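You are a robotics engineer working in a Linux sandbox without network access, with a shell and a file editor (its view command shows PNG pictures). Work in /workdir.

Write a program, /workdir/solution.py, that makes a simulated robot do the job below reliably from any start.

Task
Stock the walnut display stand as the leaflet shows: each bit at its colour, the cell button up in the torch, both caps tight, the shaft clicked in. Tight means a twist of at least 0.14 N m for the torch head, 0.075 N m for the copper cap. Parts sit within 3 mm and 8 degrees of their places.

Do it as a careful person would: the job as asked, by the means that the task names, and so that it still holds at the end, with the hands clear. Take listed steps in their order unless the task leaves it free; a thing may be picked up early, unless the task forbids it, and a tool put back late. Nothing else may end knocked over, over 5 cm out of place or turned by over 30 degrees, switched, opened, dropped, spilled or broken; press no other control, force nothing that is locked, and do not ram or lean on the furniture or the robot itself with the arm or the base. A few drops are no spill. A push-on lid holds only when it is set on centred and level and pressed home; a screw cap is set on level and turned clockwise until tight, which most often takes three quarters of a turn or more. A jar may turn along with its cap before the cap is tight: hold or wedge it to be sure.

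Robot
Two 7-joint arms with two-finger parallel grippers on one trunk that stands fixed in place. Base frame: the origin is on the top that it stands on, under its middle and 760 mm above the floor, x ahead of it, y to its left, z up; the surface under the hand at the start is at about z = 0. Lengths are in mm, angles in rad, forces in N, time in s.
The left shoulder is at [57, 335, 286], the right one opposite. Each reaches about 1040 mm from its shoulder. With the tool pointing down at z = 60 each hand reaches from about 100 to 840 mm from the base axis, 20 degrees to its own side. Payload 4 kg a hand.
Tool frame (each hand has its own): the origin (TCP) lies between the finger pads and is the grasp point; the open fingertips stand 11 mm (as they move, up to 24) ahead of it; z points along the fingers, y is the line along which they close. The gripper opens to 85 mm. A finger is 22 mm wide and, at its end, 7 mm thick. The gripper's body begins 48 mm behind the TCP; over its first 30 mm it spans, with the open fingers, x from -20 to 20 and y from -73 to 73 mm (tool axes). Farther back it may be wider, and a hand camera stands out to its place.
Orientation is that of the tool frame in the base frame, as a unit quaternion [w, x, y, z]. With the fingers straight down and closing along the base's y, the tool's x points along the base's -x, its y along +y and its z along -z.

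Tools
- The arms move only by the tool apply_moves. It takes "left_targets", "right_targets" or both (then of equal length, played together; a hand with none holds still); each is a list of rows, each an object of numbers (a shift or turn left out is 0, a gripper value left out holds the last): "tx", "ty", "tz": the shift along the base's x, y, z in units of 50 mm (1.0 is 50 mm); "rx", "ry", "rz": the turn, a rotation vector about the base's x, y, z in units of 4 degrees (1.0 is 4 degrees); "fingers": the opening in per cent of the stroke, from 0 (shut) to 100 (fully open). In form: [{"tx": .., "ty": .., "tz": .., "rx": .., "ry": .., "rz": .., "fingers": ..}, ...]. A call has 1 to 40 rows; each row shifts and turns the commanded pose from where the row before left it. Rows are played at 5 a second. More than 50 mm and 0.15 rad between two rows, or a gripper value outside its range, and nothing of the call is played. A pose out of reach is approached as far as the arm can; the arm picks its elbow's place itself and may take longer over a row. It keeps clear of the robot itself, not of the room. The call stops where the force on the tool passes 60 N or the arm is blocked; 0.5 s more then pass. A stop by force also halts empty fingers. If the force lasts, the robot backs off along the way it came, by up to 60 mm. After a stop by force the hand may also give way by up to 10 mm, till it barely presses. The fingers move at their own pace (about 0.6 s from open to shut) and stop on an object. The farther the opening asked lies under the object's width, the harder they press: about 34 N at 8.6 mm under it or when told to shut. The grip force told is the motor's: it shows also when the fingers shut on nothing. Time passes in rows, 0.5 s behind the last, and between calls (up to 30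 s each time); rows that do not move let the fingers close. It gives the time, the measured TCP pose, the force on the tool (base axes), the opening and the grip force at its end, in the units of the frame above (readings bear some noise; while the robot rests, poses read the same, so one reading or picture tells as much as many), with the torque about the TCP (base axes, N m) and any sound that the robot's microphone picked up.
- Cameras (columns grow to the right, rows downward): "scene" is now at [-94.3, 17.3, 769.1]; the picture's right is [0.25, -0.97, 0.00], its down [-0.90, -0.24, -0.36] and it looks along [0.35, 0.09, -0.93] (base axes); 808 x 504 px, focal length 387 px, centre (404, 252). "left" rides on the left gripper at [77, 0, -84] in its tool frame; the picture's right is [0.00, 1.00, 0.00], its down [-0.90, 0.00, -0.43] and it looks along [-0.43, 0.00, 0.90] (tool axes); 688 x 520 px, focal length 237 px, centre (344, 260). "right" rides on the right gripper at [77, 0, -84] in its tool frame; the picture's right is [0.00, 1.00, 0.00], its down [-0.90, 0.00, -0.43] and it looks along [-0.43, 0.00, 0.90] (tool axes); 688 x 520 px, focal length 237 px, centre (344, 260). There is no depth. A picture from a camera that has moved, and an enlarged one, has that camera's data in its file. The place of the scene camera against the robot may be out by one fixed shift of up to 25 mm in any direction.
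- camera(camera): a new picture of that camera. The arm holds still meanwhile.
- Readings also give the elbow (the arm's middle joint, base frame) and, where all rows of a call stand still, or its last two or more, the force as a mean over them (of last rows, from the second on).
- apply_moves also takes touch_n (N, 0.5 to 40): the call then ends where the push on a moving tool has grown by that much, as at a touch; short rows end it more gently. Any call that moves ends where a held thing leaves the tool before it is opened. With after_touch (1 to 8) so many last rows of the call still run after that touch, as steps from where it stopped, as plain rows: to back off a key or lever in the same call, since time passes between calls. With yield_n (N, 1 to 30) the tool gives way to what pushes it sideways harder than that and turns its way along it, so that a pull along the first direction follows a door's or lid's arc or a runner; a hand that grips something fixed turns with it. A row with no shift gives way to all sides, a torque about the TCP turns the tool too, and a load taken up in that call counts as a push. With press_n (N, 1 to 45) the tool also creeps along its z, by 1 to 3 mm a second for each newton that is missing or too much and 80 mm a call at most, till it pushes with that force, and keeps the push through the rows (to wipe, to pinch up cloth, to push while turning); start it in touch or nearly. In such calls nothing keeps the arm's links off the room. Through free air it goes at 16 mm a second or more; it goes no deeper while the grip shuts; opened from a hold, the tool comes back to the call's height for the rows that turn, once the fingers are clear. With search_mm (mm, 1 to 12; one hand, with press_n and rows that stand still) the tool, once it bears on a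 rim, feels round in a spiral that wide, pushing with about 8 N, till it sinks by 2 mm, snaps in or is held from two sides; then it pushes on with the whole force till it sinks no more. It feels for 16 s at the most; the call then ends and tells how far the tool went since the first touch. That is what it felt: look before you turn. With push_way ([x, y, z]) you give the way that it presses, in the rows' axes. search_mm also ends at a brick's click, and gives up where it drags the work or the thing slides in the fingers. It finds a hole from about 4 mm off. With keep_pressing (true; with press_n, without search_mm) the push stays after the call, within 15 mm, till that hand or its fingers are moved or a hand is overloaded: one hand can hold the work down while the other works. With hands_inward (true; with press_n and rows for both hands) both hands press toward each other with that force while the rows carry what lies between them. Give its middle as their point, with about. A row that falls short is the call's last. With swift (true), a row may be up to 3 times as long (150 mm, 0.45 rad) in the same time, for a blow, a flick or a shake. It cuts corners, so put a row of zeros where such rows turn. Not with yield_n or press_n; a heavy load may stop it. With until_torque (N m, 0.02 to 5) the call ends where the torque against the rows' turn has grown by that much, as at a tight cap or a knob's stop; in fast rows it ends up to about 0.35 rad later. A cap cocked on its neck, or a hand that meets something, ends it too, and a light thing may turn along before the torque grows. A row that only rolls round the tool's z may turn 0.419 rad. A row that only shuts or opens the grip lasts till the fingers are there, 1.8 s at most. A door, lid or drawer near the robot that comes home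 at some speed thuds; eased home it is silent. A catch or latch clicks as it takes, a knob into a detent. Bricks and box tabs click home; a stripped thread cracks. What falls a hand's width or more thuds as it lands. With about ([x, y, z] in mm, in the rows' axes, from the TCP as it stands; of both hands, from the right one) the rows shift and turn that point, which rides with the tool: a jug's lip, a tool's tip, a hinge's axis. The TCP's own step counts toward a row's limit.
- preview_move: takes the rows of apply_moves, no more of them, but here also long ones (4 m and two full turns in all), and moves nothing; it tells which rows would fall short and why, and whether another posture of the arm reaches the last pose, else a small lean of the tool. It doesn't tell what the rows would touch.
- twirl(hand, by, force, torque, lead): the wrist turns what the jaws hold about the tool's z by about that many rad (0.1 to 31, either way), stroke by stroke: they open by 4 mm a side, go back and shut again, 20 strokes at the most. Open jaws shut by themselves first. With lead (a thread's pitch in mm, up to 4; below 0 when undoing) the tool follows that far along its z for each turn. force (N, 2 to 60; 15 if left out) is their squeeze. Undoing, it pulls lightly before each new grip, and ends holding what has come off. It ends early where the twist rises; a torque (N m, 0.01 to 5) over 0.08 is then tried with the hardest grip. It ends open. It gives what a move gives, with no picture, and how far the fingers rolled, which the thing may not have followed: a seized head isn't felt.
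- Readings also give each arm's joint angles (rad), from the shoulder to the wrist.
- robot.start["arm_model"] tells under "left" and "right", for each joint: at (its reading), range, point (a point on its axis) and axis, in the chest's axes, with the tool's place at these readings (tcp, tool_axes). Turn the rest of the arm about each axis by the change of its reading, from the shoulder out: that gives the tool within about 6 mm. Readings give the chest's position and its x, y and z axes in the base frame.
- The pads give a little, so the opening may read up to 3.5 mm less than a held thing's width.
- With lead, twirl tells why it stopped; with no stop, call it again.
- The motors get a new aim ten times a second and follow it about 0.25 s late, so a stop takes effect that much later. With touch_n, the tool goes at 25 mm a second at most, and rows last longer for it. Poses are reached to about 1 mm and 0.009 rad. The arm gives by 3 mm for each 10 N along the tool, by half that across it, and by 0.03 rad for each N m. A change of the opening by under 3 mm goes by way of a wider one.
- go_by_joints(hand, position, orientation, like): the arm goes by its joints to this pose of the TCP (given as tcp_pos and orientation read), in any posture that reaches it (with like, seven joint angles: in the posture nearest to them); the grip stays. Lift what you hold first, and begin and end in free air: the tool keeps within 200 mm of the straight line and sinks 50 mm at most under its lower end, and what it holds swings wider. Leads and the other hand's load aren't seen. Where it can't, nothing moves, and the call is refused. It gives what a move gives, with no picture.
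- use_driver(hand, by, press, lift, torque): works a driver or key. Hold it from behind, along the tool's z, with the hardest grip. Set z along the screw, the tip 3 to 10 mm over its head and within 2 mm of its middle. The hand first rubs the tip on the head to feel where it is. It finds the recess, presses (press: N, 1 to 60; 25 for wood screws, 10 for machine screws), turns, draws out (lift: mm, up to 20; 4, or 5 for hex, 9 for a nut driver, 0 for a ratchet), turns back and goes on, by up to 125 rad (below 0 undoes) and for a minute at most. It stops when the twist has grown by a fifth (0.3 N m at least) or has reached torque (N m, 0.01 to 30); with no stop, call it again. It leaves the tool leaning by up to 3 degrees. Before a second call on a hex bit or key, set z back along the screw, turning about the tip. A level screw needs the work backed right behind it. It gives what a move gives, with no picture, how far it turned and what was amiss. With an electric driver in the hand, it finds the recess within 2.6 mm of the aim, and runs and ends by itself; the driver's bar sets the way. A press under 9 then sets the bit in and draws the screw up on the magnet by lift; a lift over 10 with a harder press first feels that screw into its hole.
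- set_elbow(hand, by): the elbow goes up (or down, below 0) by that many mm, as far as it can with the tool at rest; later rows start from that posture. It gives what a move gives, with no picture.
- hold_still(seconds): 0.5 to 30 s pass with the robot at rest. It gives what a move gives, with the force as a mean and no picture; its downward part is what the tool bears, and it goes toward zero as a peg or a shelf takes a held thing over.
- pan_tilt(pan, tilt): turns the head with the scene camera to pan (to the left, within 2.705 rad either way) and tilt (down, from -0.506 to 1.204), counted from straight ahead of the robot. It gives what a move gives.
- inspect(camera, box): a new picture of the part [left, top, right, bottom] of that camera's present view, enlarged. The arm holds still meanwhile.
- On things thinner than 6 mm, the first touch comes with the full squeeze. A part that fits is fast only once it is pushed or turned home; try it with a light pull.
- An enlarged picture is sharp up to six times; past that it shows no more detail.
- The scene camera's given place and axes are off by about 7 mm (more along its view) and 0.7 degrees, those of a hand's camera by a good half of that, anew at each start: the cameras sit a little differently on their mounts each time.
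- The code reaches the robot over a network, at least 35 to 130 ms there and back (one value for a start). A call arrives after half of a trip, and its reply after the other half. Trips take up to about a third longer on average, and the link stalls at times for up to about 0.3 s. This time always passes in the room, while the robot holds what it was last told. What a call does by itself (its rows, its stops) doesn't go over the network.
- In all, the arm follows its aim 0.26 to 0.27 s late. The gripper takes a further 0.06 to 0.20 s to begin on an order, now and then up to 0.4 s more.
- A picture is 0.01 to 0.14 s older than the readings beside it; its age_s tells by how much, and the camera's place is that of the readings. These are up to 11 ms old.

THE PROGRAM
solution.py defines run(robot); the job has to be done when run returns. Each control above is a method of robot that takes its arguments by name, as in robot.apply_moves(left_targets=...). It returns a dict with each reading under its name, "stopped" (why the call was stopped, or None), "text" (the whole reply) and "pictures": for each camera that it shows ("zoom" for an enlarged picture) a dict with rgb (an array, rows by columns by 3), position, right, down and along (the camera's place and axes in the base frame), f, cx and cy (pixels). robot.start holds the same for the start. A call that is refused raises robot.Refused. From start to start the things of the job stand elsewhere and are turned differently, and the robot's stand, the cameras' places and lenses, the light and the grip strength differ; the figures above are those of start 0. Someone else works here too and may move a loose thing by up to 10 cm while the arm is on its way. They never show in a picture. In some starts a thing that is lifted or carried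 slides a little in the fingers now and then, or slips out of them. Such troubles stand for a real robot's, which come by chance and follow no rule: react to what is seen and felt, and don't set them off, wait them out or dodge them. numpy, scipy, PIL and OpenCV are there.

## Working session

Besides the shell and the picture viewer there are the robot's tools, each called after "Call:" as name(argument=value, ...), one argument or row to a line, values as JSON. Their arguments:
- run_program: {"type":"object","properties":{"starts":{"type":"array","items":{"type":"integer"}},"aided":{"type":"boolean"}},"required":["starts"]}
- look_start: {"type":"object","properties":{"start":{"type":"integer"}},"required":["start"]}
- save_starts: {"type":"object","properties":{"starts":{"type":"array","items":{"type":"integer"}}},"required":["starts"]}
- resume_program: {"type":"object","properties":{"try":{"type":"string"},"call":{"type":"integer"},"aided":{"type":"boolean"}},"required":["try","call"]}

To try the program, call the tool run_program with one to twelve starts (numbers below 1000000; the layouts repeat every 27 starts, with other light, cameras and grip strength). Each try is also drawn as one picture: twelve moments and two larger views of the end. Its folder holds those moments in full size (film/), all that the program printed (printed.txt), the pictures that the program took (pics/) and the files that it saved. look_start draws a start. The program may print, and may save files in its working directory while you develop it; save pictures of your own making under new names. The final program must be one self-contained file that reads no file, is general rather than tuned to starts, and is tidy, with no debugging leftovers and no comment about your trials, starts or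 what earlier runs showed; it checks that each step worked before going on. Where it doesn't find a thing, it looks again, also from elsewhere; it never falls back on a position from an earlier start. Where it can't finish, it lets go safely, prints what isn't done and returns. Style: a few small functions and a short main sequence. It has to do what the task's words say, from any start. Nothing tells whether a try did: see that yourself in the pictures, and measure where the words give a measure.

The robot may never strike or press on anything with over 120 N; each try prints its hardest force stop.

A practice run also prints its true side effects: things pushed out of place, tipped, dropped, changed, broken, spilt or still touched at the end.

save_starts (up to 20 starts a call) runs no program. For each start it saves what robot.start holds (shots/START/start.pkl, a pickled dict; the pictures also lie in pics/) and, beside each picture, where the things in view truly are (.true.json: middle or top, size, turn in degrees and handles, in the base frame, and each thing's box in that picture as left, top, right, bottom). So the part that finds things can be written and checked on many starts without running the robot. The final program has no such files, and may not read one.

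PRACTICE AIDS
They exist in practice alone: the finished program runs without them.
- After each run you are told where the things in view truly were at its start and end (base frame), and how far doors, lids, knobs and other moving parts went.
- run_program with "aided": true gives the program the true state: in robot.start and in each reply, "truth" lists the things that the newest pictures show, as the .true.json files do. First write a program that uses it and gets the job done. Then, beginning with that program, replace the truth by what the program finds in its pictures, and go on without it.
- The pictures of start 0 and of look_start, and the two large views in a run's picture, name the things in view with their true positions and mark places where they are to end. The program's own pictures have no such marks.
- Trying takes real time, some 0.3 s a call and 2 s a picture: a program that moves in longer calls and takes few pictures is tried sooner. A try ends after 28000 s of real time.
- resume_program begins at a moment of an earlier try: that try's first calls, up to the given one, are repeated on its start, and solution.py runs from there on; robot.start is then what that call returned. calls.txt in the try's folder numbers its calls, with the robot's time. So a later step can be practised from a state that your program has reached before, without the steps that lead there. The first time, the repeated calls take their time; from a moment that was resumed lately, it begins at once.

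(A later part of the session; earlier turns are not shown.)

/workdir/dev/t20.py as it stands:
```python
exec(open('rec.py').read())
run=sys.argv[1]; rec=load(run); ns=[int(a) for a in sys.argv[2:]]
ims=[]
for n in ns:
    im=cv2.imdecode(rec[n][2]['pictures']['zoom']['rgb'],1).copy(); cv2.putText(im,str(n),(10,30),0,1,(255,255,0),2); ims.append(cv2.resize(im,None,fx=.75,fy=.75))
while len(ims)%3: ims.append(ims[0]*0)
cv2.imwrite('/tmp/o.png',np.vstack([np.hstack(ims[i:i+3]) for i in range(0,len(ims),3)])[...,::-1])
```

Call:
run_program(
  starts=[102,93,98,105,67,68,69,72,80,84,87,101],
)

```text
start 102: the program ran to its end; ended at 1772 s after 668 calls; force stops 0; side effects: none; picture: runs/024_start102/film.png
truly, at the start (base frame, mm): walnut display stand middle [183.0, 34.0, 16.0], turned -69.0 degrees; torch barrel middle [279.0, -155.0, 41.0], turned -90.0 degrees; driver handle middle [324.0, 310.0, 39.0], turned -104.0 degrees; copper capsule middle [103.0, -270.0, 9.0], turned 100.0 degrees; pocket pen middle [265.0, -227.0, 65.0], turned -90.0 degrees; mini pry bar middle [285.0, -255.0, 55.0], turned -90.0 degrees; purple cell middle [452.0, -195.0, 33.0], turned 86.0 degrees; bit rail middle [150.0, 283.0, 27.0], turned -91.0 degrees; long red bit middle [191.0, 282.0, 30.0], turned -91.0 degrees; long orange bit middle [229.0, 240.0, 30.0], turned -91.0 degrees; long yellow bit middle [230.0, 324.0, 30.0], turned -91.0 degrees; long green bit middle [192.0, 324.0, 30.0], turned -91.0 degrees; long blue bit middle [229.0, 282.0, 30.0], turned -91.0 degrees; long white bit middle [191.0, 240.0, 30.0], turned -91.0 degrees; brass compass middle [167.0, -171.0, 28.0], turned -90.0 degrees; brass token middle [165.0, -242.0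, 23.0], turned -90.0 degrees
truly, at the end (base frame, mm): walnut display stand middle [183.0, 34.0, 16.0], turned -69.0 degrees; torch barrel middle [173.0, 139.0, 46.0], turned -71.0 degrees; driver handle middle [191.0, 91.0, 49.0], turned 171.0 degrees; copper capsule middle [210.0, 44.0, 36.0], turned 47.0 degrees; pocket pen middle [226.0, 0.0, 70.0], turned -99.0 degrees; mini pry bar middle [246.0, -50.0, 60.0], turned -69.0 degrees; bit rail middle [139.0, 75.0, 34.0], turned -69.0 degrees; long red bit middle [122.0, 124.0, 54.0], turned -159.0 degrees; long orange bit middle [130.0, 104.0, 54.0], turned 142.0 degrees; long yellow bit middle [137.0, 85.0, 54.0], turned 157.0 degrees; long green bit middle [144.0, 66.0, 54.0], turned -128.0 degrees; long blue bit middle [152.0, 46.0, 54.0], turned 171.0 degrees; long white bit middle [160.0, 26.0, 54.0], turned -69.0 degrees; brass compass middle [175.0, -20.0, 35.0], turned -69.0 degrees; brass token middle [196.0, -73.0, 40.0], turned -69.0 degrees; torch head middle [173.0, 139.0, 89.0], turned -87.0 degrees
295s copper capsule: the right hand cannot get there
329s copper capsule: the right hand cannot get there
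422s copper capsule: the right hand cannot get there
725s copper capsule: the copper capsule could not be put back
842s copper capsule: the copper capsule was missed by the fingers
968s copper capsule: the copper capsule slipped out of the fingers
1772s The stand is stocked.

start 93: the program ran to its end; ended at 914 s after 407 calls; force stops 0; side effects: none; picture: runs/024_start93/film.png
truly, at the start (base frame, mm): walnut display stand middle [190.0, 35.0, 16.0], turned -98.0 degrees; torch barrel middle [387.0, -211.0, 36.0], turned 4.0 degrees; driver handle middle [397.0, 327.0, 39.0], turned 121.0 degrees; copper capsule middle [351.0, -256.0, 26.0], turned -32.0 degrees; pocket pen middle [265.0, -227.0, 65.0], turned -90.0 degrees; mini pry bar middle [285.0, -255.0, 55.0], turned -90.0 degrees; purple cell middle [300.0, -109.0, 33.0], turned -172.0 degrees; bit rail middle [146.0, 282.0, 27.0], turned -87.0 degrees; long red bit middle [187.0, 284.0, 30.0], turned -87.0 degrees; long orange bit middle [227.0, 244.0, 30.0], turned -87.0 degrees; long yellow bit middle [223.0, 328.0, 30.0], turned -87.0 degrees; long green bit middle [185.0, 326.0, 30.0], turned -87.0 degrees; long blue bit middle [225.0, 286.0, 30.0], turned -87.0 degrees; long white bit middle [189.0, 242.0, 30.0], turned -87.0 degrees; brass compass middle [167.0, -171.0, 28.0], turned -90.0 degrees; brass token middle [165.0, -242.0, 23.0], turned -90.0 degrees
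truly, at the end (base frame, mm): walnut display stand middle [190.0, 35.0, 16.0], turned -98.0 degrees; torch barrel middle [232.0, 132.0, 46.0], turned 21.0 degrees; driver handle middle [225.0, 81.0, 49.0], turned 22.0 degrees; copper capsule middle [218.0, 31.0, 36.0], turned 77.0 degrees; pocket pen middle [210.0, -16.0, 70.0], turned -98.0 degrees; mini pry bar middle [203.0, -68.0, 60.0], turned -98.0 degrees; purple cell middle [232.0, 132.0, 48.0], turned -178.0 degrees; bit rail middle [171.0, 93.0, 34.0], turned -98.0 degrees; long red bit middle [181.0, 145.0, 54.0], turned -143.0 degrees; long orange bit middle [178.0, 125.0, 54.0], turned -83.0 degrees; long yellow bit middle [175.0, 103.0, 54.0], turned -68.0 degrees; long green bit middle [172.0, 82.0, 54.0], turned -158.0 degrees; long blue bit middle [169.0, 62.0, 54.0], turned 142.0 degrees; long white bit middle [167.0, 41.0, 54.0], turned -98.0 degrees; brass compass middle [156.0, -8.0, 35.0], turned -98.0 degrees; brass token middle [149.0, -64.0, 40.0], turned -98.0 degrees
914s The stand is stocked.

start 98: the program ran to its end; ended at 1435 s after 508 calls; force stops 0; side effects: none; picture: runs/024_start98/film.png
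truly, at the start (base frame, mm): walnut display stand middle [227.0, 69.0, 16.0], turned -85.0 degrees; torch barrel middle [279.0, -105.0, 41.0], turned -90.0 degrees; driver handle middle [398.0, 360.0, 39.0], turned 100.0 degrees; copper capsule middle [374.0, -214.0, 26.0], turned -153.0 degrees; pocket pen middle [265.0, -177.0, 65.0], turned -90.0 degrees; mini pry bar middle [285.0, -205.0, 55.0], turned -90.0 degrees; purple cell middle [281.0, -145.0, 38.0], turned -90.0 degrees; bit rail middle [165.0, 334.0, 27.0], turned -91.0 degrees; long red bit middle [206.0, 333.0, 30.0], turned -91.0 degrees; long orange bit middle [243.0, 291.0, 30.0], turned -91.0 degrees; long yellow bit middle [244.0, 375.0, 30.0], turned -91.0 degrees; long green bit middle [206.0, 375.0, 30.0], turned -91.0 degrees; long blue bit middle [244.0, 333.0, 30.0], turned -91.0 degrees; long white bit middle [205.0, 291.0, 30.0], turned -91.0 degrees; brass compass middle [167.0, -121.0, 28.0], turned -90.0 degrees; brass token middle [165.0, -192.0, 23.0], turned -90.0 degrees
truly, at the end (base frame, mm): walnut display stand middle [227.0, 69.0, 16.0], turned -85.0 degrees; torch barrel middle [247.0, 173.0, 46.0], turned -88.0 degrees; driver handle middle [250.0, 121.0, 49.0], turned -85.0 degrees; copper capsule middle [255.0, 72.0, 36.0], turned -150.0 degrees; pocket pen middle [258.0, 24.0, 70.0], turned -85.0 degrees; mini pry bar middle [263.0, -28.0, 60.0], turned -85.0 degrees; bit rail middle [196.0, 119.0, 37.0], turned -86.0 degrees; long red bit middle [206.0, 333.0, 30.0], turned -91.0 degrees; long orange bit middle [243.0, 291.0, 30.0], turned -91.0 degrees; long yellow bit middle [244.0, 375.0, 30.0], turned -91.0 degrees; long green bit middle [206.0, 375.0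, 30.0], turned -91.0 degrees; long blue bit middle [244.0, 333.0, 30.0], turned -91.0 degrees; long white bit middle [205.0, 291.0, 30.0], turned -91.0 degrees; brass compass middle [204.0, 20.0, 35.0], turned -85.0 degrees; brass token middle [209.0, -37.0, 40.0], turned -85.0 degrees; torch head middle [247.0, 173.0, 89.0], turned -100.0 degrees
666s bit rail: the bit rail slipped out of the fingers
988s bit rail: the bit rail cannot be got at
1109s bit rail: the right hand cannot get there
1204s bit rail: the bit rail cannot be got at
1273s bit rail: the bit rail is not where it was
1351s bit rail: no hand can get at the bit rail
1351s bit rail: no hand can get at the bit rail
1351s bit rail: no hand can get at the bit rail
1351s bit rail: no hand can get at the bit rail
1435s Not done: bit rail, red bit, orange bit, yellow bit, green bit, blue bit, white bit
RuntimeError('too many mishaps')

start 105: the program ran to its end; ended at 1362 s after 555 calls; force stops 0; side effects: none; picture: runs/024_start105/film.png
truly, at the start (base frame, mm): walnut display stand middle [158.0, 90.0, 16.0], turned 73.0 degrees; torch barrel middle [284.0, 15.0, 36.0], turned -66.0 degrees; driver handle middle [440.0, 373.0, 39.0], turned -177.0 degrees; copper capsule middle [219.0, -201.0, 31.0], turned -90.0 degrees; pocket pen middle [265.0, -177.0, 65.0], turned -90.0 degrees; mini pry bar middle [285.0, -205.0, 55.0], turned -90.0 degrees; purple cell middle [359.0, -157.0, 33.0], turned 81.0 degrees; bit rail middle [160.0, 325.0, 27.0], turned -90.0 degrees; long red bit middle [201.0, 325.0, 30.0], turned -90.0 degrees; long orange bit middle [239.0, 283.0, 30.0], turned -90.0 degrees; long yellow bit middle [239.0, 367.0, 30.0], turned -90.0 degrees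; long green bit middle [201.0, 367.0, 30.0], turned -90.0 degrees; long blue bit middle [239.0, 325.0, 30.0], turned -90.0 degrees; long white bit middle [201.0, 283.0, 30.0], turned -90.0 degrees; brass compass middle [167.0, -121.0, 28.0], turned -90.0 degrees; brass token middle [165.0, -192.0, 23.0], turned -90.0 degrees
truly, at the end (base frame, mm): walnut display stand middle [158.0, 90.0, 16.0], turned 73.0 degrees; torch barrel middle [101.0, 1.0, 46.0], turned 131.0 degrees; driver handle middle [116.0, 51.0, 49.0], turned 12.0 degrees; copper capsule middle [131.0, 99.0, 36.0], turned 9.0 degrees; pocket pen middle [146.0, 145.0, 70.0], turned -107.0 degrees; mini pry bar middle [161.0, 194.0, 60.0], turned 73.0 degrees; bit rail middle [168.0, 30.0, 34.0], turned 73.0 degrees; long red bit middle [150.0, -20.0, 54.0], turned -107.0 degrees; long orange bit middle [156.0, 1.0, 54.0], turned -77.0 degrees; long yellow bit middle [163.0, 20.0, 54.0], turned 133.0 degrees; long green bit middle [169.0, 41.0, 54.0], turned -167.0 degrees; long blue bit middle [175.0, 60.0, 54.0], turned -107.0 degrees; long white bit middle [181.0, 81.0, 54.0], turned -107.0 degrees; brass compass middle [199.0, 127.0, 35.0], turned 73.0 degrees; brass token middle [215.0, 181.0, 40.0], turned 73.0 degrees; torch head middle [101.0, 1.0, 89.0], turned -78.0 degrees
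760s bit rail: the bit rail slipped out of the fingers
876s bit rail: the bit rail was missed by the fingers
1362s The stand is stocked.

start 67: the program ran to its end; ended at 836 s after 396 calls; force stops 0; side effects: none; picture: runs/024_start67/film.png
truly, at the start (base frame, mm): walnut display stand middle [269.0, -28.0, 16.0], turned -95.0 degrees; torch barrel middle [372.0, -280.0, 36.0], turned -178.0 degrees; driver handle middle [322.0, 151.0, 39.0], turned 10.0 degrees; copper capsule middle [437.0, -310.0, 26.0], turned 7.0 degrees; pocket pen middle [315.0, -277.0, 65.0], turned -90.0 degrees; mini pry bar middle [335.0, -305.0, 55.0], turned -90.0 degrees; purple cell middle [448.0, -253.0, 33.0], turned -76.0 degrees; bit rail middle [187.0, 227.0, 27.0], turned -87.0 degrees; long red bit middle [228.0, 229.0, 30.0], turned -87.0 degrees; long orange bit middle [268.0, 189.0, 30.0], turned -87.0 degrees; long yellow bit middle [264.0, 273.0, 30.0], turned -87.0 degrees; long green bit middle [226.0, 271.0, 30.0], turned -87.0 degrees; long blue bit middle [266.0, 231.0, 30.0], turned -87.0 degrees; long white bit middle [230.0, 187.0, 30.0], turned -87.0 degrees; brass compass middle [217.0, -221.0, 28.0], turned -90.0 degrees; brass token middle [215.0, -290.0, 23.0], turned -90.0 degrees
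truly, at the end (base frame, mm): walnut display stand middle [268.0, -28.0, 16.0], turned -95.0 degrees; torch barrel middle [305.0, 71.0, 46.0], turned -157.0 degrees; driver handle middle [300.0, 20.0, 49.0], turned 85.0 degrees; copper capsule middle [296.0, -30.0, 36.0], turned -40.0 degrees; pocket pen middle [292.0, -78.0, 70.0], turned -50.0 degrees; mini pry bar middle [287.0, -130.0, 60.0], turned -95.0 degrees; bit rail middle [247.0, 29.0, 34.0], turned -95.0 degrees; long red bit middle [254.0, 81.0, 54.0], turned 174.0 degrees; long orange bit middle [252.0, 60.0, 54.0], turned 115.0 degrees; long yellow bit middle [250.0, 39.0, 54.0], turned -110.0 degrees; long green bit middle [249.0, 18.0, 54.0], turned -155.0 degrees; long blue bit middle [247.0, -2.0, 54.0], turned 145.0 degrees; long white bit middle [245.0, -24.0, 54.0], turned -155.0 degrees; brass compass middle [238.0, -74.0, 35.0], turned -95.0 degrees; brass token middle [232.0, -129.0, 40.0], turned -95.0 degrees; torch head middle [305.0, 71.0, 89.0], turned -96.0 degrees
836s The stand is stocked.

start 68: the program ran to its end; ended at 890 s after 417 calls; force stops 0; side effects: none; picture: runs/024_start68/film.png
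truly, at the start (base frame, mm): walnut display stand middle [254.0, -28.0, 16.0], turned -86.0 degrees; torch barrel middle [385.0, -290.0, 36.0], turned 116.0 degrees; driver handle middle [462.0, 277.0, 39.0], turned 82.0 degrees; pocket pen middle [315.0, -277.0, 65.0], turned -90.0 degrees; mini pry bar middle [335.0, -305.0, 55.0], turned -90.0 degrees; purple cell middle [331.0, -245.0, 38.0], turned -90.0 degrees; bit rail middle [187.0, 217.0, 27.0], turned -90.0 degrees; long red bit middle [228.0, 216.0, 30.0], turned -90.0 degrees; long orange bit middle [266.0, 174.0, 30.0], turned -90.0 degrees; long yellow bit middle [266.0, 258.0, 30.0], turned -90.0 degrees; long green bit middle [228.0, 258.0, 30.0], turned -90.0 degrees; long blue bit middle [266.0, 216.0, 30.0], turned -90.0 degrees; long white bit middle [228.0, 174.0, 30.0], turned -90.0 degrees; brass compass middle [217.0, -221.0, 28.0], turned -90.0 degrees; torch head middle [273.0, -209.0, 34.0], turned -90.0 degrees; extension shaft middle [310.0, 186.0, 36.0], turned -90.0 degrees
truly, at the end (base frame, mm): walnut display stand middle [254.0, -28.0, 16.0], turned -86.0 degrees; torch barrel middle [274.0, 75.0, 46.0], turned 153.0 degrees; driver handle middle [277.0, 24.0, 49.0], turned -86.0 degrees; copper capsule middle [281.0, -26.0, 36.0], turned -29.0 degrees; pocket pen middle [285.0, -74.0, 70.0], turned -56.0 degrees; mini pry bar middle [289.0, -126.0, 60.0], turned -85.0 degrees; purple cell middle [274.0, 76.0, 48.0], turned -60.0 degrees; long red bit middle [222.0, 75.0, 54.0], turned -71.0 degrees; long orange bit middle [223.0, 55.0, 54.0], turned 125.0 degrees; long yellow bit middle [225.0, 34.0, 54.0], turned -101.0 degrees; long green bit middle [226.0, 13.0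, 54.0], turned -146.0 degrees; long blue bit middle [228.0, -8.0, 54.0], turned 155.0 degrees; long white bit middle [230.0, -29.0, 54.0], turned -146.0 degrees; brass compass middle [230.0, -79.0, 35.0], turned -85.0 degrees; brass token middle [235.0, -134.0, 40.0], turned -85.0 degrees; torch head middle [274.0, 75.0, 89.0], turned -86.0 degrees
890s The stand is stocked.

start 69: the program ran to its end; ended at 985 s after 447 calls; force stops 0; side effects: none; picture: runs/024_start69/film.png
truly, at the start (base frame, mm): walnut display stand middle [270.0, -14.0, 16.0], turned -85.0 degrees; torch barrel middle [440.0, -267.0, 36.0], turned 65.0 degrees; driver handle middle [423.0, 253.0, 39.0], turned -43.0 degrees; copper capsule middle [193.0, -340.0, 26.0], turned 93.0 degrees; pocket pen middle [315.0, -277.0, 65.0], turned -90.0 degrees; mini pry bar middle [335.0, -305.0, 55.0], turned -90.0 degrees; purple cell middle [331.0, -245.0, 38.0], turned -90.0 degrees; bit rail middle [188.0, 240.0, 27.0], turned -96.0 degrees; long red bit middle [229.0, 236.0, 30.0], turned -96.0 degrees; long orange bit middle [262.0, 190.0, 30.0], turned -96.0 degrees; long yellow bit middle [271.0, 274.0, 30.0], turned -96.0 degrees; long green bit middle [233.0, 278.0, 30.0], turned -96.0 degrees; long blue bit middle [266.0, 232.0, 30.0], turned -96.0 degrees; long white bit middle [224.0, 194.0, 30.0], turned -96.0 degrees; brass compass middle [217.0, -221.0, 28.0], turned -90.0 degrees; brass token middle [215.0, -292.0, 23.0], turned -90.0 degrees
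truly, at the end (base frame, mm): walnut display stand middle [270.0, -14.0, 16.0], turned -85.0 degrees; torch barrel middle [289.0, 90.0, 46.0], turned 94.0 degrees; driver handle middle [293.0, 38.0, 49.0], turned -145.0 degrees; copper capsule middle [298.0, -11.0, 36.0], turned -150.0 degrees; pocket pen middle [301.0, -58.0, 70.0], turned -54.0 degrees; mini pry bar middle [308.0, -111.0, 60.0], turned -85.0 degrees; purple cell middle [289.0, 90.0, 48.0], turned -95.0 degrees; bit rail middle [238.0, 37.0, 34.0], turned -85.0 degrees; long red bit middle [236.0, 90.0, 54.0], turned 170.0 degrees; long orange bit middle [238.0, 69.0, 54.0], turned -114.0 degrees; long yellow bit middle [240.0, 48.0, 54.0], turned 140.0 degrees; long green bit middle [242.0, 27.0, 54.0], turned -147.0 degrees; long blue bit middle [244.0, 6.0, 54.0], turned 155.0 degrees; long white bit middle [246.0, -15.0, 54.0], turned -145.0 degrees; brass compass middle [247.0, -64.0, 35.0], turned -85.0 degrees; brass token middle [252.0, -120.0, 40.0], turned -84.0 degrees
138s Not seen so far: grey tray
206s Not seen so far: grey tray
985s The stand is stocked.

start 72: the program ran to its end; ended at 1264 s after 562 calls; force stops 0; side effects: none; picture: runs/024_start72/film.png
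truly, at the start (base frame, mm): walnut display stand middle [262.0, -12.0, 16.0], turned -109.0 degrees; torch barrel middle [329.0, -205.0, 41.0], turned -90.0 degrees; driver handle middle [470.0, 271.0, 39.0], turned -117.0 degrees; copper capsule middle [255.0, -342.0, 26.0], turned 174.0 degrees; pocket pen middle [315.0, -277.0, 65.0], turned -90.0 degrees; mini pry bar middle [335.0, -305.0, 55.0], turned -90.0 degrees; purple cell middle [456.0, -251.0, 33.0], turned -118.0 degrees; bit rail middle [210.0, 225.0, 27.0], turned -90.0 degrees; long red bit middle [251.0, 225.0, 30.0], turned -90.0 degrees; long orange bit middle [289.0, 183.0, 30.0], turned -90.0 degrees; long yellow bit middle [289.0, 267.0, 30.0], turned -90.0 degrees; long green bit middle [251.0, 267.0, 30.0], turned -90.0 degrees; long blue bit middle [289.0, 225.0, 30.0], turned -90.0 degrees; long white bit middle [251.0, 183.0, 30.0], turned -90.0 degrees; brass compass middle [217.0, -221.0, 28.0], turned -90.0 degrees; brass token middle [215.0, -292.0, 23.0], turned -90.0 degrees
truly, at the end (base frame, mm): walnut display stand middle [262.0, -12.0, 16.0], turned -109.0 degrees; torch barrel middle [322.0, 75.0, 46.0], turned -113.0 degrees; driver handle middle [305.0, 26.0, 49.0], turned -169.0 degrees; pocket pen middle [269.0, -67.0, 70.0], turned -54.0 degrees; mini pry bar middle [256.0, -116.0, 60.0], turned -109.0 degrees; bit rail middle [255.0, 49.0, 34.0], turned -110.0 degrees; long red bit middle [275.0, 97.0, 54.0], turned -80.0 degrees; long orange bit middle [268.0, 77.0, 54.0], turned 101.0 degrees; long yellow bit middle [261.0, 57.0, 54.0], turned 115.0 degrees; long green bit middle [254.0, 37.0, 54.0], turned 175.0 degrees; long blue bit middle [247.0,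 18.0, 54.0], turned -110.0 degrees; long white bit middle [240.0, -2.0, 54.0], turned -169.0 degrees; brass compass middle [220.0, -48.0, 35.0], turned -109.0 degrees; brass token middle [202.0, -101.0, 40.0], turned -109.0 degrees; torch head middle [322.0, 75.0, 89.0], turned -97.0 degrees; extension shaft middle [305.0, 26.0, 104.0], turned -108.0 degrees
607s pry bar: the pry bar slipped out of the fingers
718s pry bar: the pry bar was missed by the fingers
888s bit rail: the bit rail slipped out of the fingers
1264s The stand is stocked.

start 80: the program ran to its end; ended at 866 s after 410 calls; force stops 0; side effects: none; picture: runs/024_start80/film.png
truly, at the start (base frame, mm): walnut display stand middle [202.0, 36.0, 16.0], turned -64.0 degrees; torch barrel middle [327.0, -152.0, 41.0], turned -88.0 degrees; driver handle middle [375.0, 313.0, 39.0], turned 23.0 degrees; copper capsule middle [271.0, -251.0, 31.0], turned -88.0 degrees; pocket pen middle [316.0, -225.0, 65.0], turned -88.0 degrees; mini pry bar middle [337.0, -252.0, 55.0], turned -88.0 degrees; purple cell middle [454.0, -219.0, 33.0], turned -62.0 degrees; bit rail middle [190.0, 274.0, 27.0], turned -84.0 degrees; long orange bit middle [273.0, 241.0, 30.0], turned -84.0 degrees; long yellow bit middle [264.0, 324.0, 30.0], turned -84.0 degrees; long green bit middle [227.0, 320.0, 30.0], turned -84.0 degrees; long blue bit middle [269.0, 282.0, 30.0], turned -84.0 degrees; brass compass middle [216.0, -173.0, 28.0], turned -88.0 degrees; torch head middle [271.0, -159.0, 34.0], turned -88.0 degrees; extension shaft middle [316.0, 257.0, 36.0], turned -84.0 degrees; copper cap middle [269.0, -207.0, 28.0], turned -88.0 degrees
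truly, at the end (base frame, mm): walnut display stand middle [202.0, 36.0, 16.0], turned -64.0 degrees; driver handle middle [204.0, 93.0, 49.0], turned -64.0 degrees; pocket pen middle [246.0, 4.0, 70.0], turned -49.0 degrees; mini pry bar middle [273.0, -41.0, 60.0], turned -64.0 degrees; bit rail middle [153.0, 72.0, 34.0], turned -64.0 degrees; long orange bit middle [141.0, 102.0, 54.0], turned -93.0 degrees; long yellow bit middle [150.0, 83.0, 54.0], turned -154.0 degrees; long blue bit middle [169.0, 45.0, 54.0], turned 177.0 degrees; brass compass middle [199.0, -20.0, 35.0], turned -63.0 degrees; brass token middle [223.0, -69.0, 40.0], turned -64.0 degrees; extension shaft middle [204.0, 93.0, 104.0], turned -123.0 degrees; screw test block middle [280.0, -550.0, 10.0], turned -84.0 degrees; tin lid middle [470.0, -550.0, 57.0], turned -90.0 degrees; magnetic bit handle middle [294.0, -435.0, 11.0], turned 1.0 degrees; vernier calliper middle [218.0, 502.0, 3.0], turned -90.0 degrees; steel parts dish middle [360.0, 455.0, 21.0], turned -90.0 degrees
866s The stand is stocked.

start 84: the program ran to its end; ended at 974 s after 441 calls; force stops 0; side effects: none; picture: runs/024_start84/film.png
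truly, at the start (base frame, mm): walnut display stand middle [186.0, -81.0, 16.0], turned -95.0 degrees; torch barrel middle [307.0, -58.0, 36.0], turned -167.0 degrees; driver handle middle [372.0, 197.0, 11.0], turned 51.0 degrees; copper capsule middle [185.0, -390.0, 26.0], turned -118.0 degrees; pocket pen middle [315.0, -327.0, 65.0], turned -90.0 degrees; mini pry bar middle [335.0, -355.0, 55.0], turned -90.0 degrees; purple cell middle [408.0, -303.0, 33.0], turned -98.0 degrees; bit rail middle [197.0, 145.0, 27.0], turned -82.0 degrees; long red bit middle [237.0, 150.0, 30.0], turned -82.0 degrees; long orange bit middle [280.0, 114.0, 30.0], turned -82.0 degrees; long yellow bit middle [269.0, 197.0, 30.0], turned -82.0 degrees; long green bit middle [232.0, 192.0, 30.0], turned -82.0 degrees; long blue bit middle [275.0, 155.0, 30.0], turned -82.0 degrees; long white bit middle [243.0, 109.0, 30.0], turned -82.0 degrees; brass compass middle [217.0, -271.0, 28.0], turned -90.0 degrees; brass token middle [215.0, -342.0, 23.0], turned -90.0 degrees
truly, at the end (base frame, mm): walnut display stand middle [186.0, -81.0, 16.0], turned -95.0 degrees; torch barrel middle [223.0, 18.0, 46.0], turned -157.0 degrees; driver handle middle [218.0, -34.0, 49.0], turned -95.0 degrees; copper capsule middle [214.0, -83.0, 36.0], turned -40.0 degrees; pocket pen middle [210.0, -131.0, 70.0], turned -20.0 degrees; mini pry bar middle [205.0, -183.0, 60.0], turned -95.0 degrees; purple cell middle [223.0, 18.0, 48.0], turned -33.0 degrees; bit rail middle [164.0, -24.0, 34.0], turned -95.0 degrees; long red bit middle [172.0, 28.0, 54.0], turned -81.0 degrees; long orange bit middle [169.0, 7.0, 54.0], turned -125.0 degrees; long yellow bit middle [168.0, -14.0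, 54.0], turned -110.0 degrees; long green bit middle [166.0, -34.0, 54.0], turned -155.0 degrees; long blue bit middle [164.0, -56.0, 54.0], turned -95.0 degrees; long white bit middle [162.0, -77.0, 54.0], turned -95.0 degrees; brass compass middle [155.0, -127.0, 35.0], turned -95.0 degrees; brass token middle [150.0, -182.0, 40.0], turned -95.0 degrees
974s The stand is stocked.

start 87: the program ran to its end; ended at 931 s after 421 calls; force stops 0; side effects: none; picture: runs/024_start87/film.png
truly, at the start (base frame, mm): walnut display stand middle [260.0, 78.0, 16.0], turned -99.0 degrees; torch barrel middle [400.0, -178.0, 36.0], turned -88.0 degrees; driver handle middle [498.0, 349.0, 39.0], turned -54.0 degrees; copper capsule middle [156.0, -191.0, 9.0], turned -114.0 degrees; pocket pen middle [315.0, -177.0, 65.0], turned -90.0 degrees; mini pry bar middle [335.0, -205.0, 55.0], turned -89.0 degrees; purple cell middle [433.0, -137.0, 33.0], turned 6.0 degrees; bit rail middle [188.0, 307.0, 27.0], turned -89.0 degrees; long red bit middle [229.0, 307.0, 30.0], turned -89.0 degrees; long orange bit middle [268.0, 266.0, 30.0], turned -89.0 degrees; long yellow bit middle [266.0, 350.0, 30.0], turned -89.0 degrees; long green bit middle [228.0, 349.0, 30.0], turned -89.0 degrees; long blue bit middle [267.0, 308.0, 30.0], turned -89.0 degrees; long white bit middle [230.0, 265.0, 30.0], turned -89.0 degrees; brass compass middle [217.0, -121.0, 28.0], turned -90.0 degrees; brass token middle [215.0, -191.0, 23.0], turned -90.0 degrees
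truly, at the end (base frame, mm): walnut display stand middle [260.0, 78.0, 16.0], turned -99.0 degrees; torch barrel middle [304.0, 174.0, 46.0], turned -43.0 degrees; driver handle middle [295.0, 123.0, 49.0], turned 141.0 degrees; copper capsule middle [287.0, 74.0, 36.0], turned -106.0 degrees; pocket pen middle [280.0, 26.0, 70.0], turned -70.0 degrees; mini pry bar middle [271.0, -24.0, 60.0], turned -99.0 degrees; bit rail middle [242.0, 137.0, 34.0], turned -99.0 degrees; long red bit middle [254.0, 188.0, 54.0], turned -84.0 degrees; long orange bit middle [250.0, 167.0, 54.0], turned 111.0 degrees; long yellow bit middle [246.0, 146.0, 54.0], turned 126.0 degrees; long green bit middle [244.0, 126.0, 54.0], turned -159.0 degrees; long blue bit middle [240.0, 105.0, 54.0], turned 141.0 degrees; long white bit middle [237.0, 85.0, 54.0], turned -159.0 degrees; brass compass middle [225.0, 35.0, 35.0], turned -100.0 degrees; brass token middle [216.0, -18.0, 40.0], turned -99.0 degrees; torch head middle [304.0, 174.0, 89.0], turned -119.0 degrees
932s The stand is stocked.

start 101: the program ran to its end; ended at 1040 s after 486 calls; force stops 0; side effects: none; picture: runs/024_start101/film.png
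truly, at the start (base frame, mm): walnut display stand middle [194.0, 151.0, 16.0], turned -92.0 degrees; torch barrel middle [279.0, -55.0, 41.0], turned -90.0 degrees; driver handle middle [283.0, 407.0, 44.0], turned -90.0 degrees; pocket pen middle [265.0, -127.0, 65.0], turned -90.0 degrees; mini pry bar middle [285.0, -155.0, 55.0], turned -90.0 degrees; purple cell middle [388.0, -109.0, 33.0], turned 11.0 degrees; bit rail middle [160.0, 375.0, 27.0], turned -90.0 degrees; long red bit middle [201.0, 375.0, 30.0], turned -90.0 degrees; long orange bit middle [239.0, 333.0, 30.0], turned -90.0 degrees; long yellow bit middle [239.0, 417.0, 30.0], turned -90.0 degrees; long green bit middle [201.0, 417.0, 30.0], turned -90.0 degrees; long blue bit middle [239.0, 375.0, 30.0], turned -90.0 degrees; long white bit middle [201.0, 333.0, 30.0], turned -90.0 degrees; brass compass middle [167.0, -71.0, 28.0], turned -90.0 degrees; brass token middle [165.0, -142.0, 23.0], turned -90.0 degrees; torch head middle [223.0, -59.0, 34.0], turned -90.0 degrees
truly, at the end (base frame, mm): walnut display stand middle [194.0, 151.0, 16.0], turned -92.0 degrees; torch barrel middle [226.0, 252.0, 46.0], turned -95.0 degrees; driver handle middle [224.0, 200.0, 49.0], turned -152.0 degrees; copper capsule middle [222.0, 150.0, 36.0], turned 144.0 degrees; pocket pen middle [220.0, 103.0, 70.0], turned -93.0 degrees; mini pry bar middle [218.0, 50.0, 60.0], turned -92.0 degrees; bit rail middle [169.0, 207.0, 34.0], turned -92.0 degrees; long red bit middle [174.0, 259.0, 54.0], turned -3.0 degrees; long orange bit middle [173.0, 238.0, 54.0], turned 119.0 degrees; long yellow bit middle [172.0, 217.0, 54.0], turned 133.0 degrees; long green bit middle [171.0, 196.0, 54.0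], turned -152.0 degrees; long blue bit middle [170.0, 175.0, 54.0], turned 147.0 degrees; long white bit middle [169.0, 154.0, 54.0], turned 177.0 degrees; brass compass middle [165.0, 104.0, 35.0], turned -93.0 degrees; brass token middle [162.0, 49.0, 40.0], turned -92.0 degrees; torch head middle [226.0, 252.0, 89.0], turned -140.0 degrees
1040s The stand is stocked.
```

```bash
cd /workdir/dev; n=$(grep "===== bit rail" ../runs/024_start98/log.txt | cut -c2-4); W=200 ./lh 024_start98 $n 999 | grep -v "leads_for\|slide\|find_board" | head -70; ls ../runs/024_start98/film
```

```text
[247 641.1] refit pry bar 0.53 (263.2,-29.4,10.0 y-84.7 t0.0)
[247 641.1] ===== bit rail
[250 649.6] plan_move bit rail left cost 25.8 pick(164.6,270.5,54.3 z>89 t138.0 r180) put(405.6,-216.4,35.3 z>30 t138.0 r180) span 20.0 to None drop 0
[253 656.9] support ['bit rail'] 0.63
[258 666.1] PRINT bit rail: the bit rail slipped out of the fingers
[258 666.1] --- survey bit rail
[278 737.5] examine bit rail 0.48 sup 0.55 views 2 (163.7,327.4,35.1 y89.1 t178.8)
[278 737.5] settle bit rail None (163.5,327.3,35.0 y89.1 t180.0)
[281 766.5] plan_move bit rail left cost 103.3 pick(162.9,281.9,45.9 z>89 t138.0 r-180) put(414.5,-185.0,26.9 z>-0 t138.0 r180) span 20.0 to None drop 0
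[284 770.8] support ['bit rail'] 0.39
[284 770.8] refit bit rail 0.53 (163.9,330.7,35.0 y88.9 t180.0)
[284 770.8] refit bit rail 0.33 (164.1,330.8,19.0 y89.2 t0.0)
[291 789.9] fit_load bit rail 0.39 moved [-0.65 -0.26 0.59] [ 0.06 -0.94 0.05]
[293 793.8] insert bit rail True off [ 0.44 -0.45 0.02] depth 0
[297 796.8] plan_move bit rail left cost 46.2 pick(450.7,-185.0,26.5 z>0 t135.0 r0) put(354.0,-175.8,74.3 z>-30 t135.0 r180) span 20.0 to None drop 0
[300 823.0] support ['bit rail'] 0.30
[300 823.0] refit bit rail 0.37 (456.0,-185.3,16.0 y0.1 t180.0)
[300 823.0] refit bit rail 0.32 (455.5,-191.0,0.0 y0.2 t0.0)
[306 837.1] fit_load bit rail 0.58 moved [-0.04 -0.22 0.14] [-0.02 0.1 -0.02]
[308 841.0] insert bit rail True off [ 1.01 -0.04 0.23] depth 0
[313 849.5] plan_move bit rail right cost 15.7 pick(393.3,-198.4,74.3 z>150 t135.0 r0) put(196.4,112.0,60.9 z>95 t135.0 r180) span 20.0 to stand drop 0
[316 852.5] support ['bit rail'] 0.24
[316 852.5] refit bit rail 0.39 (361.9,-181.2,65.0 z>-25 t90.0 r180)
[316 852.5] refit bit rail 0.68 (376.2,-188.0,65.0 z>155 t90.0 r0)
[318 852.5] plan_move bit rail right cost 26.1 pick(343.6,-172.6,69.9 z>-25 t125.0 r0) put(322.6,-454.2,36.1 z>60 t145.0 r180) span 20.0 to None drop 0
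[326 902.0] support ['bit rail'] 0.23
[326 902.0] refit bit rail 0.42 (379.5,-187.4,65.0 z>160 t90.0 r0)
[326 902.0] refit bit rail 0.64 (365.2,-182.2,65.0 z>-20 t90.0 r180)
[328 902.0] plan_move bit rail right cost 28.4 pick(372.8,-185.0,80.2 y160.2 t180.0) put(370.0,-185.0,80.2 y150.0 t180.0) span 20.0 to None drop 0
[331 930.2] support ['bit rail'] 0.08
[331 930.2] refit bit rail 0.43 (364.9,-181.9,65.0 z>-26 t90.0 r180)
[331 930.2] refit bit rail 0.63 (379.4,-188.9,65.0 z>154 t90.0 r0)
[333 930.2] plan_move bit rail right cost 25.9 pick(346.9,-173.2,69.9 z>-26 t125.0 r0) put(322.6,-454.2,36.1 z>60 t145.0 r180) span 20.0 to None drop 0
[336 958.9] support ['bit rail'] 0.34
[336 958.9] refit bit rail 0.35 (379.1,-188.1,65.0 z>157 t90.0 r0)
[336 958.9] refit bit rail 0.66 (364.7,-181.9,65.0 z>-21 t90.0 r180)
[338 958.9] plan_move bit rail right cost 28.4 pick(372.2,-184.8,80.2 y158.9 t180.0) put(370.0,-185.0,80.2 y150.0 t180.0) span 20.0 to None drop 0
[341 987.5] support ['bit rail'] 0.08
[341 987.5] refit bit rail 0.44 (364.4,-181.6,65.0 z>-27 t90.0 r180)
[341 987.5] refit bit rail 0.66 (378.6,-189.0,65.0 z>153 t90.0 r0)
[341 987.5] PRINT bit rail: the bit rail cannot be got at
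[343 987.5] plan_move bit rail right cost 25.5 pick(346.5,-172.4,69.9 z>-27 t125.0 r0) put(322.6,-454.2,36.1 z>60 t145.0 r180) span 20.0 to None drop 0
[346 1017.1] support ['bit rail'] 0.31
[346 1017.1] refit bit rail 0.39 (379.1,-188.0,65.0 z>157 t90.0 r0)
[346 1017.1] refit bit rail 0.60 (364.3,-181.8,65.0 z>-23 t90.0 r180)
[348 1017.1] plan_move bit rail right cost 28.4 pick(371.7,-184.9,80.2 y-22.8 t180.0) put(370.0,-185.0,80.2 y-30.0 t180.0) span 20.0 to None drop 0
[351 1041.6] support ['bit rail'] 0.49
[351 1041.6] refit bit rail 0.57 (364.9,-181.8,65.0 z>-31 t90.0 r180)
[351 1041.6] refit bit rail 0.37 (378.5,-189.8,65.0 z>150 t90.0 r0)
[357 1051.4] fit_load bit rail 0.69 moved [ 0.07 -0.04 0.07] [0.04 0.32 0. ]
[359 1054.8] insert bit rail True off [-0.14 -0.24 0.6 ] depth 0
[363 1057.4] plan_move bit rail right cost 14.9 pick(393.3,-198.4,74.3 z>150 t135.0 r0) put(196.4,112.0,60.9 z>95 t135.0 r180) span 20.0 to stand drop 0
[366 1064.0] support ['bit rail'] 0.19
[366 1064.0] refit bit rail 0.45 (360.9,-179.1,65.0 z>-34 t90.0 r180)
[366 1064.0] refit bit rail 0.69 (374.2,-188.0,65.0 z>154 t90.0 r0)
[372 1080.9] REFUSED go_by_joints it found no way there; nothing moved
[373 1087.7] REFUSED go_by_joints it found no way there; nothing moved
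[375 1096.2] REFUSED go_by_joints it found no way there; nothing moved
[377 1101.8] fit_load bit rail 0.30 moved [-0.53 -0.07 0.33] [ 0.03 -0.32 -0.03]
[379 1105.6] insert bit rail True off [0.31 0.65 2.28] depth 0
[381 1108.7] PRINT bit rail: the right hand cannot get there
[383 1108.7] plan_move bit rail right cost 19.7 pick(389.8,-198.7,74.3 z>146 t135.0 r180) put(196.4,112.0,60.9 z>95 t135.0 r0) span 20.0 to stand drop 0
[388 1120.0] support ['bit rail'] 0.28
[388 1120.0] refit bit rail 0.46 (362.5,-180.0,65.0 z>-32 t90.0 r180)
[388 1120.0] refit bit rail 0.74 (376.1,-188.4,65.0 z>148 t90.0 r0)
[390 1120.0] plan_move bit rail right cost 25.2 pick(345.4,-169.5,69.9 z>-32 t125.0 r0) put(322.6,-454.2,36.1 z>60 t145.0 r180) span 20.0 to None drop 0
[395 1158.8] support ['bit rail'] 0.27
[395 1158.8] refit bit rail 0.35 (377.1,-187.1,65.0 z>153 t90.0 r0)
[395 1158.8] refit bit rail 0.58 (362.9,-179.9,65.0 z>-27 t90.0 r180)
[397 1158.8] plan_move bit rail right cost 20.9 pick(394.0,-195.5,74.3 z>153 t135.0 r-180) put(196.4,112.0,60.9 z>95 t135.0 r0) span 20.0 to stand drop 0
00_0s.png
01_43s.png
02_81s.png
03_145s.png
04_202s.png
05_252s.png
06_392s.png
07_533s.png
08_662s.png
09_876s.png
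10_1155s.png
11_1435s.png
```

```bash
cd /workdir/dev; W=220 ./lg 024_start98 250 258; W=220 ./lg 024_start98 366 376;  W=200 ./lh 024_start98 397 999 | grep -v "leads_for\|slide\|find_board" | head -30; python3 t20.py 024_start98 253 284 291 300 316 326 366 377 388
```

```text
[250 649.6] plan_move bit rail left cost 25.8 pick(164.6,270.5,54.3 z>89 t138.0 r180) put(405.6,-216.4,35.3 z>30 t138.0 r180) span 20.0 to None drop 0
[251 656.9] l 32 [162.3,271.9,126.5] F [0.6,1.1,0.5] o 48.9 j7 2.7 
[253 656.9] slide grey tray 0.58 (228.1,332.2,0.0 y-90.7 t0.0)
[253 656.9] support ['bit rail'] 0.63
[254 660.5] l 12 {'touch_n': 6} [163.5,270.4,68.2] F [1.2,0.7,-0.4] o 28.8 j7 2.5 
[255 661.7] l 3 {'touch_n': 4} [164.8,270.3,55.0] F [0.5,0.5,0.1] o 28.8 j7 2.5 
[256 662.7] l 1 [164.8,270.2,55.1] F [0.5,-0.4,-0.3] o 20.1 j7 2.5 
[257 663.9] l 3 [165.2,270.4,75.6] F [0.9,0.2,-1.0] o 20.1 j7 2.6 
[258 666.1] l 40 [164.3,268.9,286.7] F [-0.6,-0.6,-0.1] o 0.0 j7 3.0 left hand out of reach,approached as far as the arm can: row 7 (row 7: joint 6,7 at its end (1 is at the shoulder); short by 10.0 mm and 0.0 rad) | @ 7
[258 666.1] PRINT bit rail: the bit rail slipped out of the fingers
[258 666.1] --- survey bit rail
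RuntimeError: too many mishaps
[366 1064.0] support ['bit rail'] 0.19
[366 1064.0] refit bit rail 0.45 (360.9,-179.1,65.0 z>-34 t90.0 r180)
[366 1064.0] refit bit rail 0.69 (374.2,-188.0,65.0 z>154 t90.0 r0)
[367 1066.1] r 4 {'touch_n': 6} [389.1,-199.0,162.5] F [-0.2,0.3,0.7] o 29.2 j7 -0.4 
[368 1070.3] r 18 {'touch_n': 4} [389.4,-198.3,74.1] F [0.6,-0.3,0.8] o 29.2 j7 -0.3 
[369 1071.5] r 1 [389.3,-198.4,73.9] F [0.2,0.0,0.5] o 20.1 j7 -0.3 
[370 1072.7] r 3 [389.0,-198.5,94.9] F [-1.2,-0.2,0.2] o 20.1 j7 -0.3 
[371 1080.1] r 33 [238.5,41.2,206.2] F [0.2,1.3,-0.2] o 20.1 j7 -3.1 right hand out of reach,approached as far as the arm can: row 25 (row 25: joint 6,7 at its end (1 is at the shoulder); short by 13.0 mm and 0.14 rad)
[372 1080.9] r 3 [238.7,41.0,207.1] F [-0.6,0.4,0.2] o 20.1 j7 -3.1 right hand out of reach,approached as far as the arm can: row 1 (row 1: joint 6,7 at its end (1 is at the shoulder); short by 30.0 mm and 0.0 rad)
[372 1080.9] REFUSED go_by_joints it found no way there; nothing moved
[373 1087.7] r 30 [290.3,-521.2,398.1] F [0.5,0.2,-1.7] o 20.1 j7 1.3 
[373 1087.7] REFUSED go_by_joints it found no way there; nothing moved
[374 1095.1] r 40 [214.7,-3.5,261.9] F [0.1,-0.3,0.3] o 19.9 j7 -3.1 right hand out of reach,approached as far as the arm can: row 31 (row 31: joint 6,7 at its end (1 is at the shoulder); short by 14.0 mm and 0.105 rad)
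[375 1096.2] r 2 [215.2,-4.9,264.9] F [-0.3,0.6,0.4] o 19.9 j7 -3.1 right hand out of reach,approached as far as the arm can: row 1 (row 1: joint 6,7 at its end (1 is at the shoulder); short by 31.0 mm and 0.0 rad)
[375 1096.2] REFUSED go_by_joints it found no way there; nothing moved
[376 1101.8] r 24 [389.7,-199.1,108.5] F [-0.2,-0.4,0.3] o 19.9 j7 0.0 
RuntimeError: too many mishaps
[397 1158.8] plan_move bit rail right cost 20.9 pick(394.0,-195.5,74.3 z>153 t135.0 r-180) put(196.4,112.0,60.9 z>95 t135.0 r0) span 20.0 to stand drop 0
[400 1164.7] support ['bit rail'] 0.09
[400 1164.7] refit bit rail 0.45 (363.4,-178.8,65.0 z>-39 t90.0 r180)
[400 1164.7] refit bit rail 0.76 (375.8,-188.4,65.0 z>146 t90.0 r0)
[402 1164.7] plan_move bit rail right cost 25.7 pick(346.0,-168.1,69.9 z>-34 t125.0 r0) put(322.6,-454.2,36.1 z>60 t145.0 r180) span 20.0 to None drop 0
[405 1198.9] support ['bit rail'] 0.30
[405 1198.9] refit bit rail 0.39 (375.5,-189.5,65.0 z>142 t90.0 r0)
[405 1198.9] refit bit rail 0.60 (362.5,-179.6,65.0 z>-29 t90.0 r180)
[407 1198.9] plan_move bit rail right cost 19.7 pick(393.0,-196.6,74.3 z>151 t135.0 r-180) put(196.4,112.0,60.9 z>95 t135.0 r0) span 20.0 to stand drop 0
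[410 1204.0] support ['bit rail'] 0.15
[410 1204.0] refit bit rail 0.45 (363.7,-178.7,65.0 z>-40 t90.0 r180)
[410 1204.0] refit bit rail 0.71 (375.9,-188.5,65.0 z>146 t90.0 r0)
[410 1204.0] PRINT bit rail: the bit rail cannot be got at
[412 1204.0] plan_move bit rail right cost 25.7 pick(346.1,-168.2,69.9 z>-34 t125.0 r0) put(322.6,-454.2,36.1 z>60 t145.0 r180) span 20.0 to None drop 0
[415 1231.5] support ['bit rail'] 0.31
[415 1231.5] refit bit rail 0.36 (375.5,-189.7,65.0 z>142 t90.0 r0)
[415 1231.5] refit bit rail 0.64 (362.9,-179.9,65.0 z>-34 t90.0 r180)
[417 1231.5] plan_move bit rail right cost 19.7 pick(391.8,-199.5,74.3 z>146 t135.0 r-180) put(196.4,112.0,60.9 z>95 t135.0 r0) span 20.0 to stand drop 0
[420 1236.7] support ['bit rail'] 0.34
[420 1236.7] refit bit rail 0.46 (362.8,-179.9,65.0 z>-32 t90.0 r180)
[420 1236.7] refit bit rail 0.73 (376.2,-188.3,65.0 z>148 t90.0 r0)
[426 1253.5] fit_load bit rail 0.30 moved [1.07 0.06 4.21] [-0.02 -0.41 0.02]
[429 1259.1] insert bit rail False off [-1.63 0.35 4.23] depth 6
[432 1261.2] fit_load bit rail 0.26 moved [-0.42 -0.06 -0.21] [-0.03 -0.08 0.03]
[435 1267.4] insert bit rail True off [-0.15 0.79 1.86] depth 6
[438 1270.2] refit bit rail 0.25 (195.9,117.4,26.0 y-85.9 t0.0)
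[440 1271.3] refit bit rail 0.26 (195.9,118.1,26.0 y-85.8 t0.0)
[441 1272.7] PRINT bit rail: the bit rail is not where it was
[441 1272.7] --- survey bit rail
[469 1351.2] examine bit rail 0.48 sup 0.59 views 3 (195.6,120.6,45.6 y-85.3 t172.7)
```

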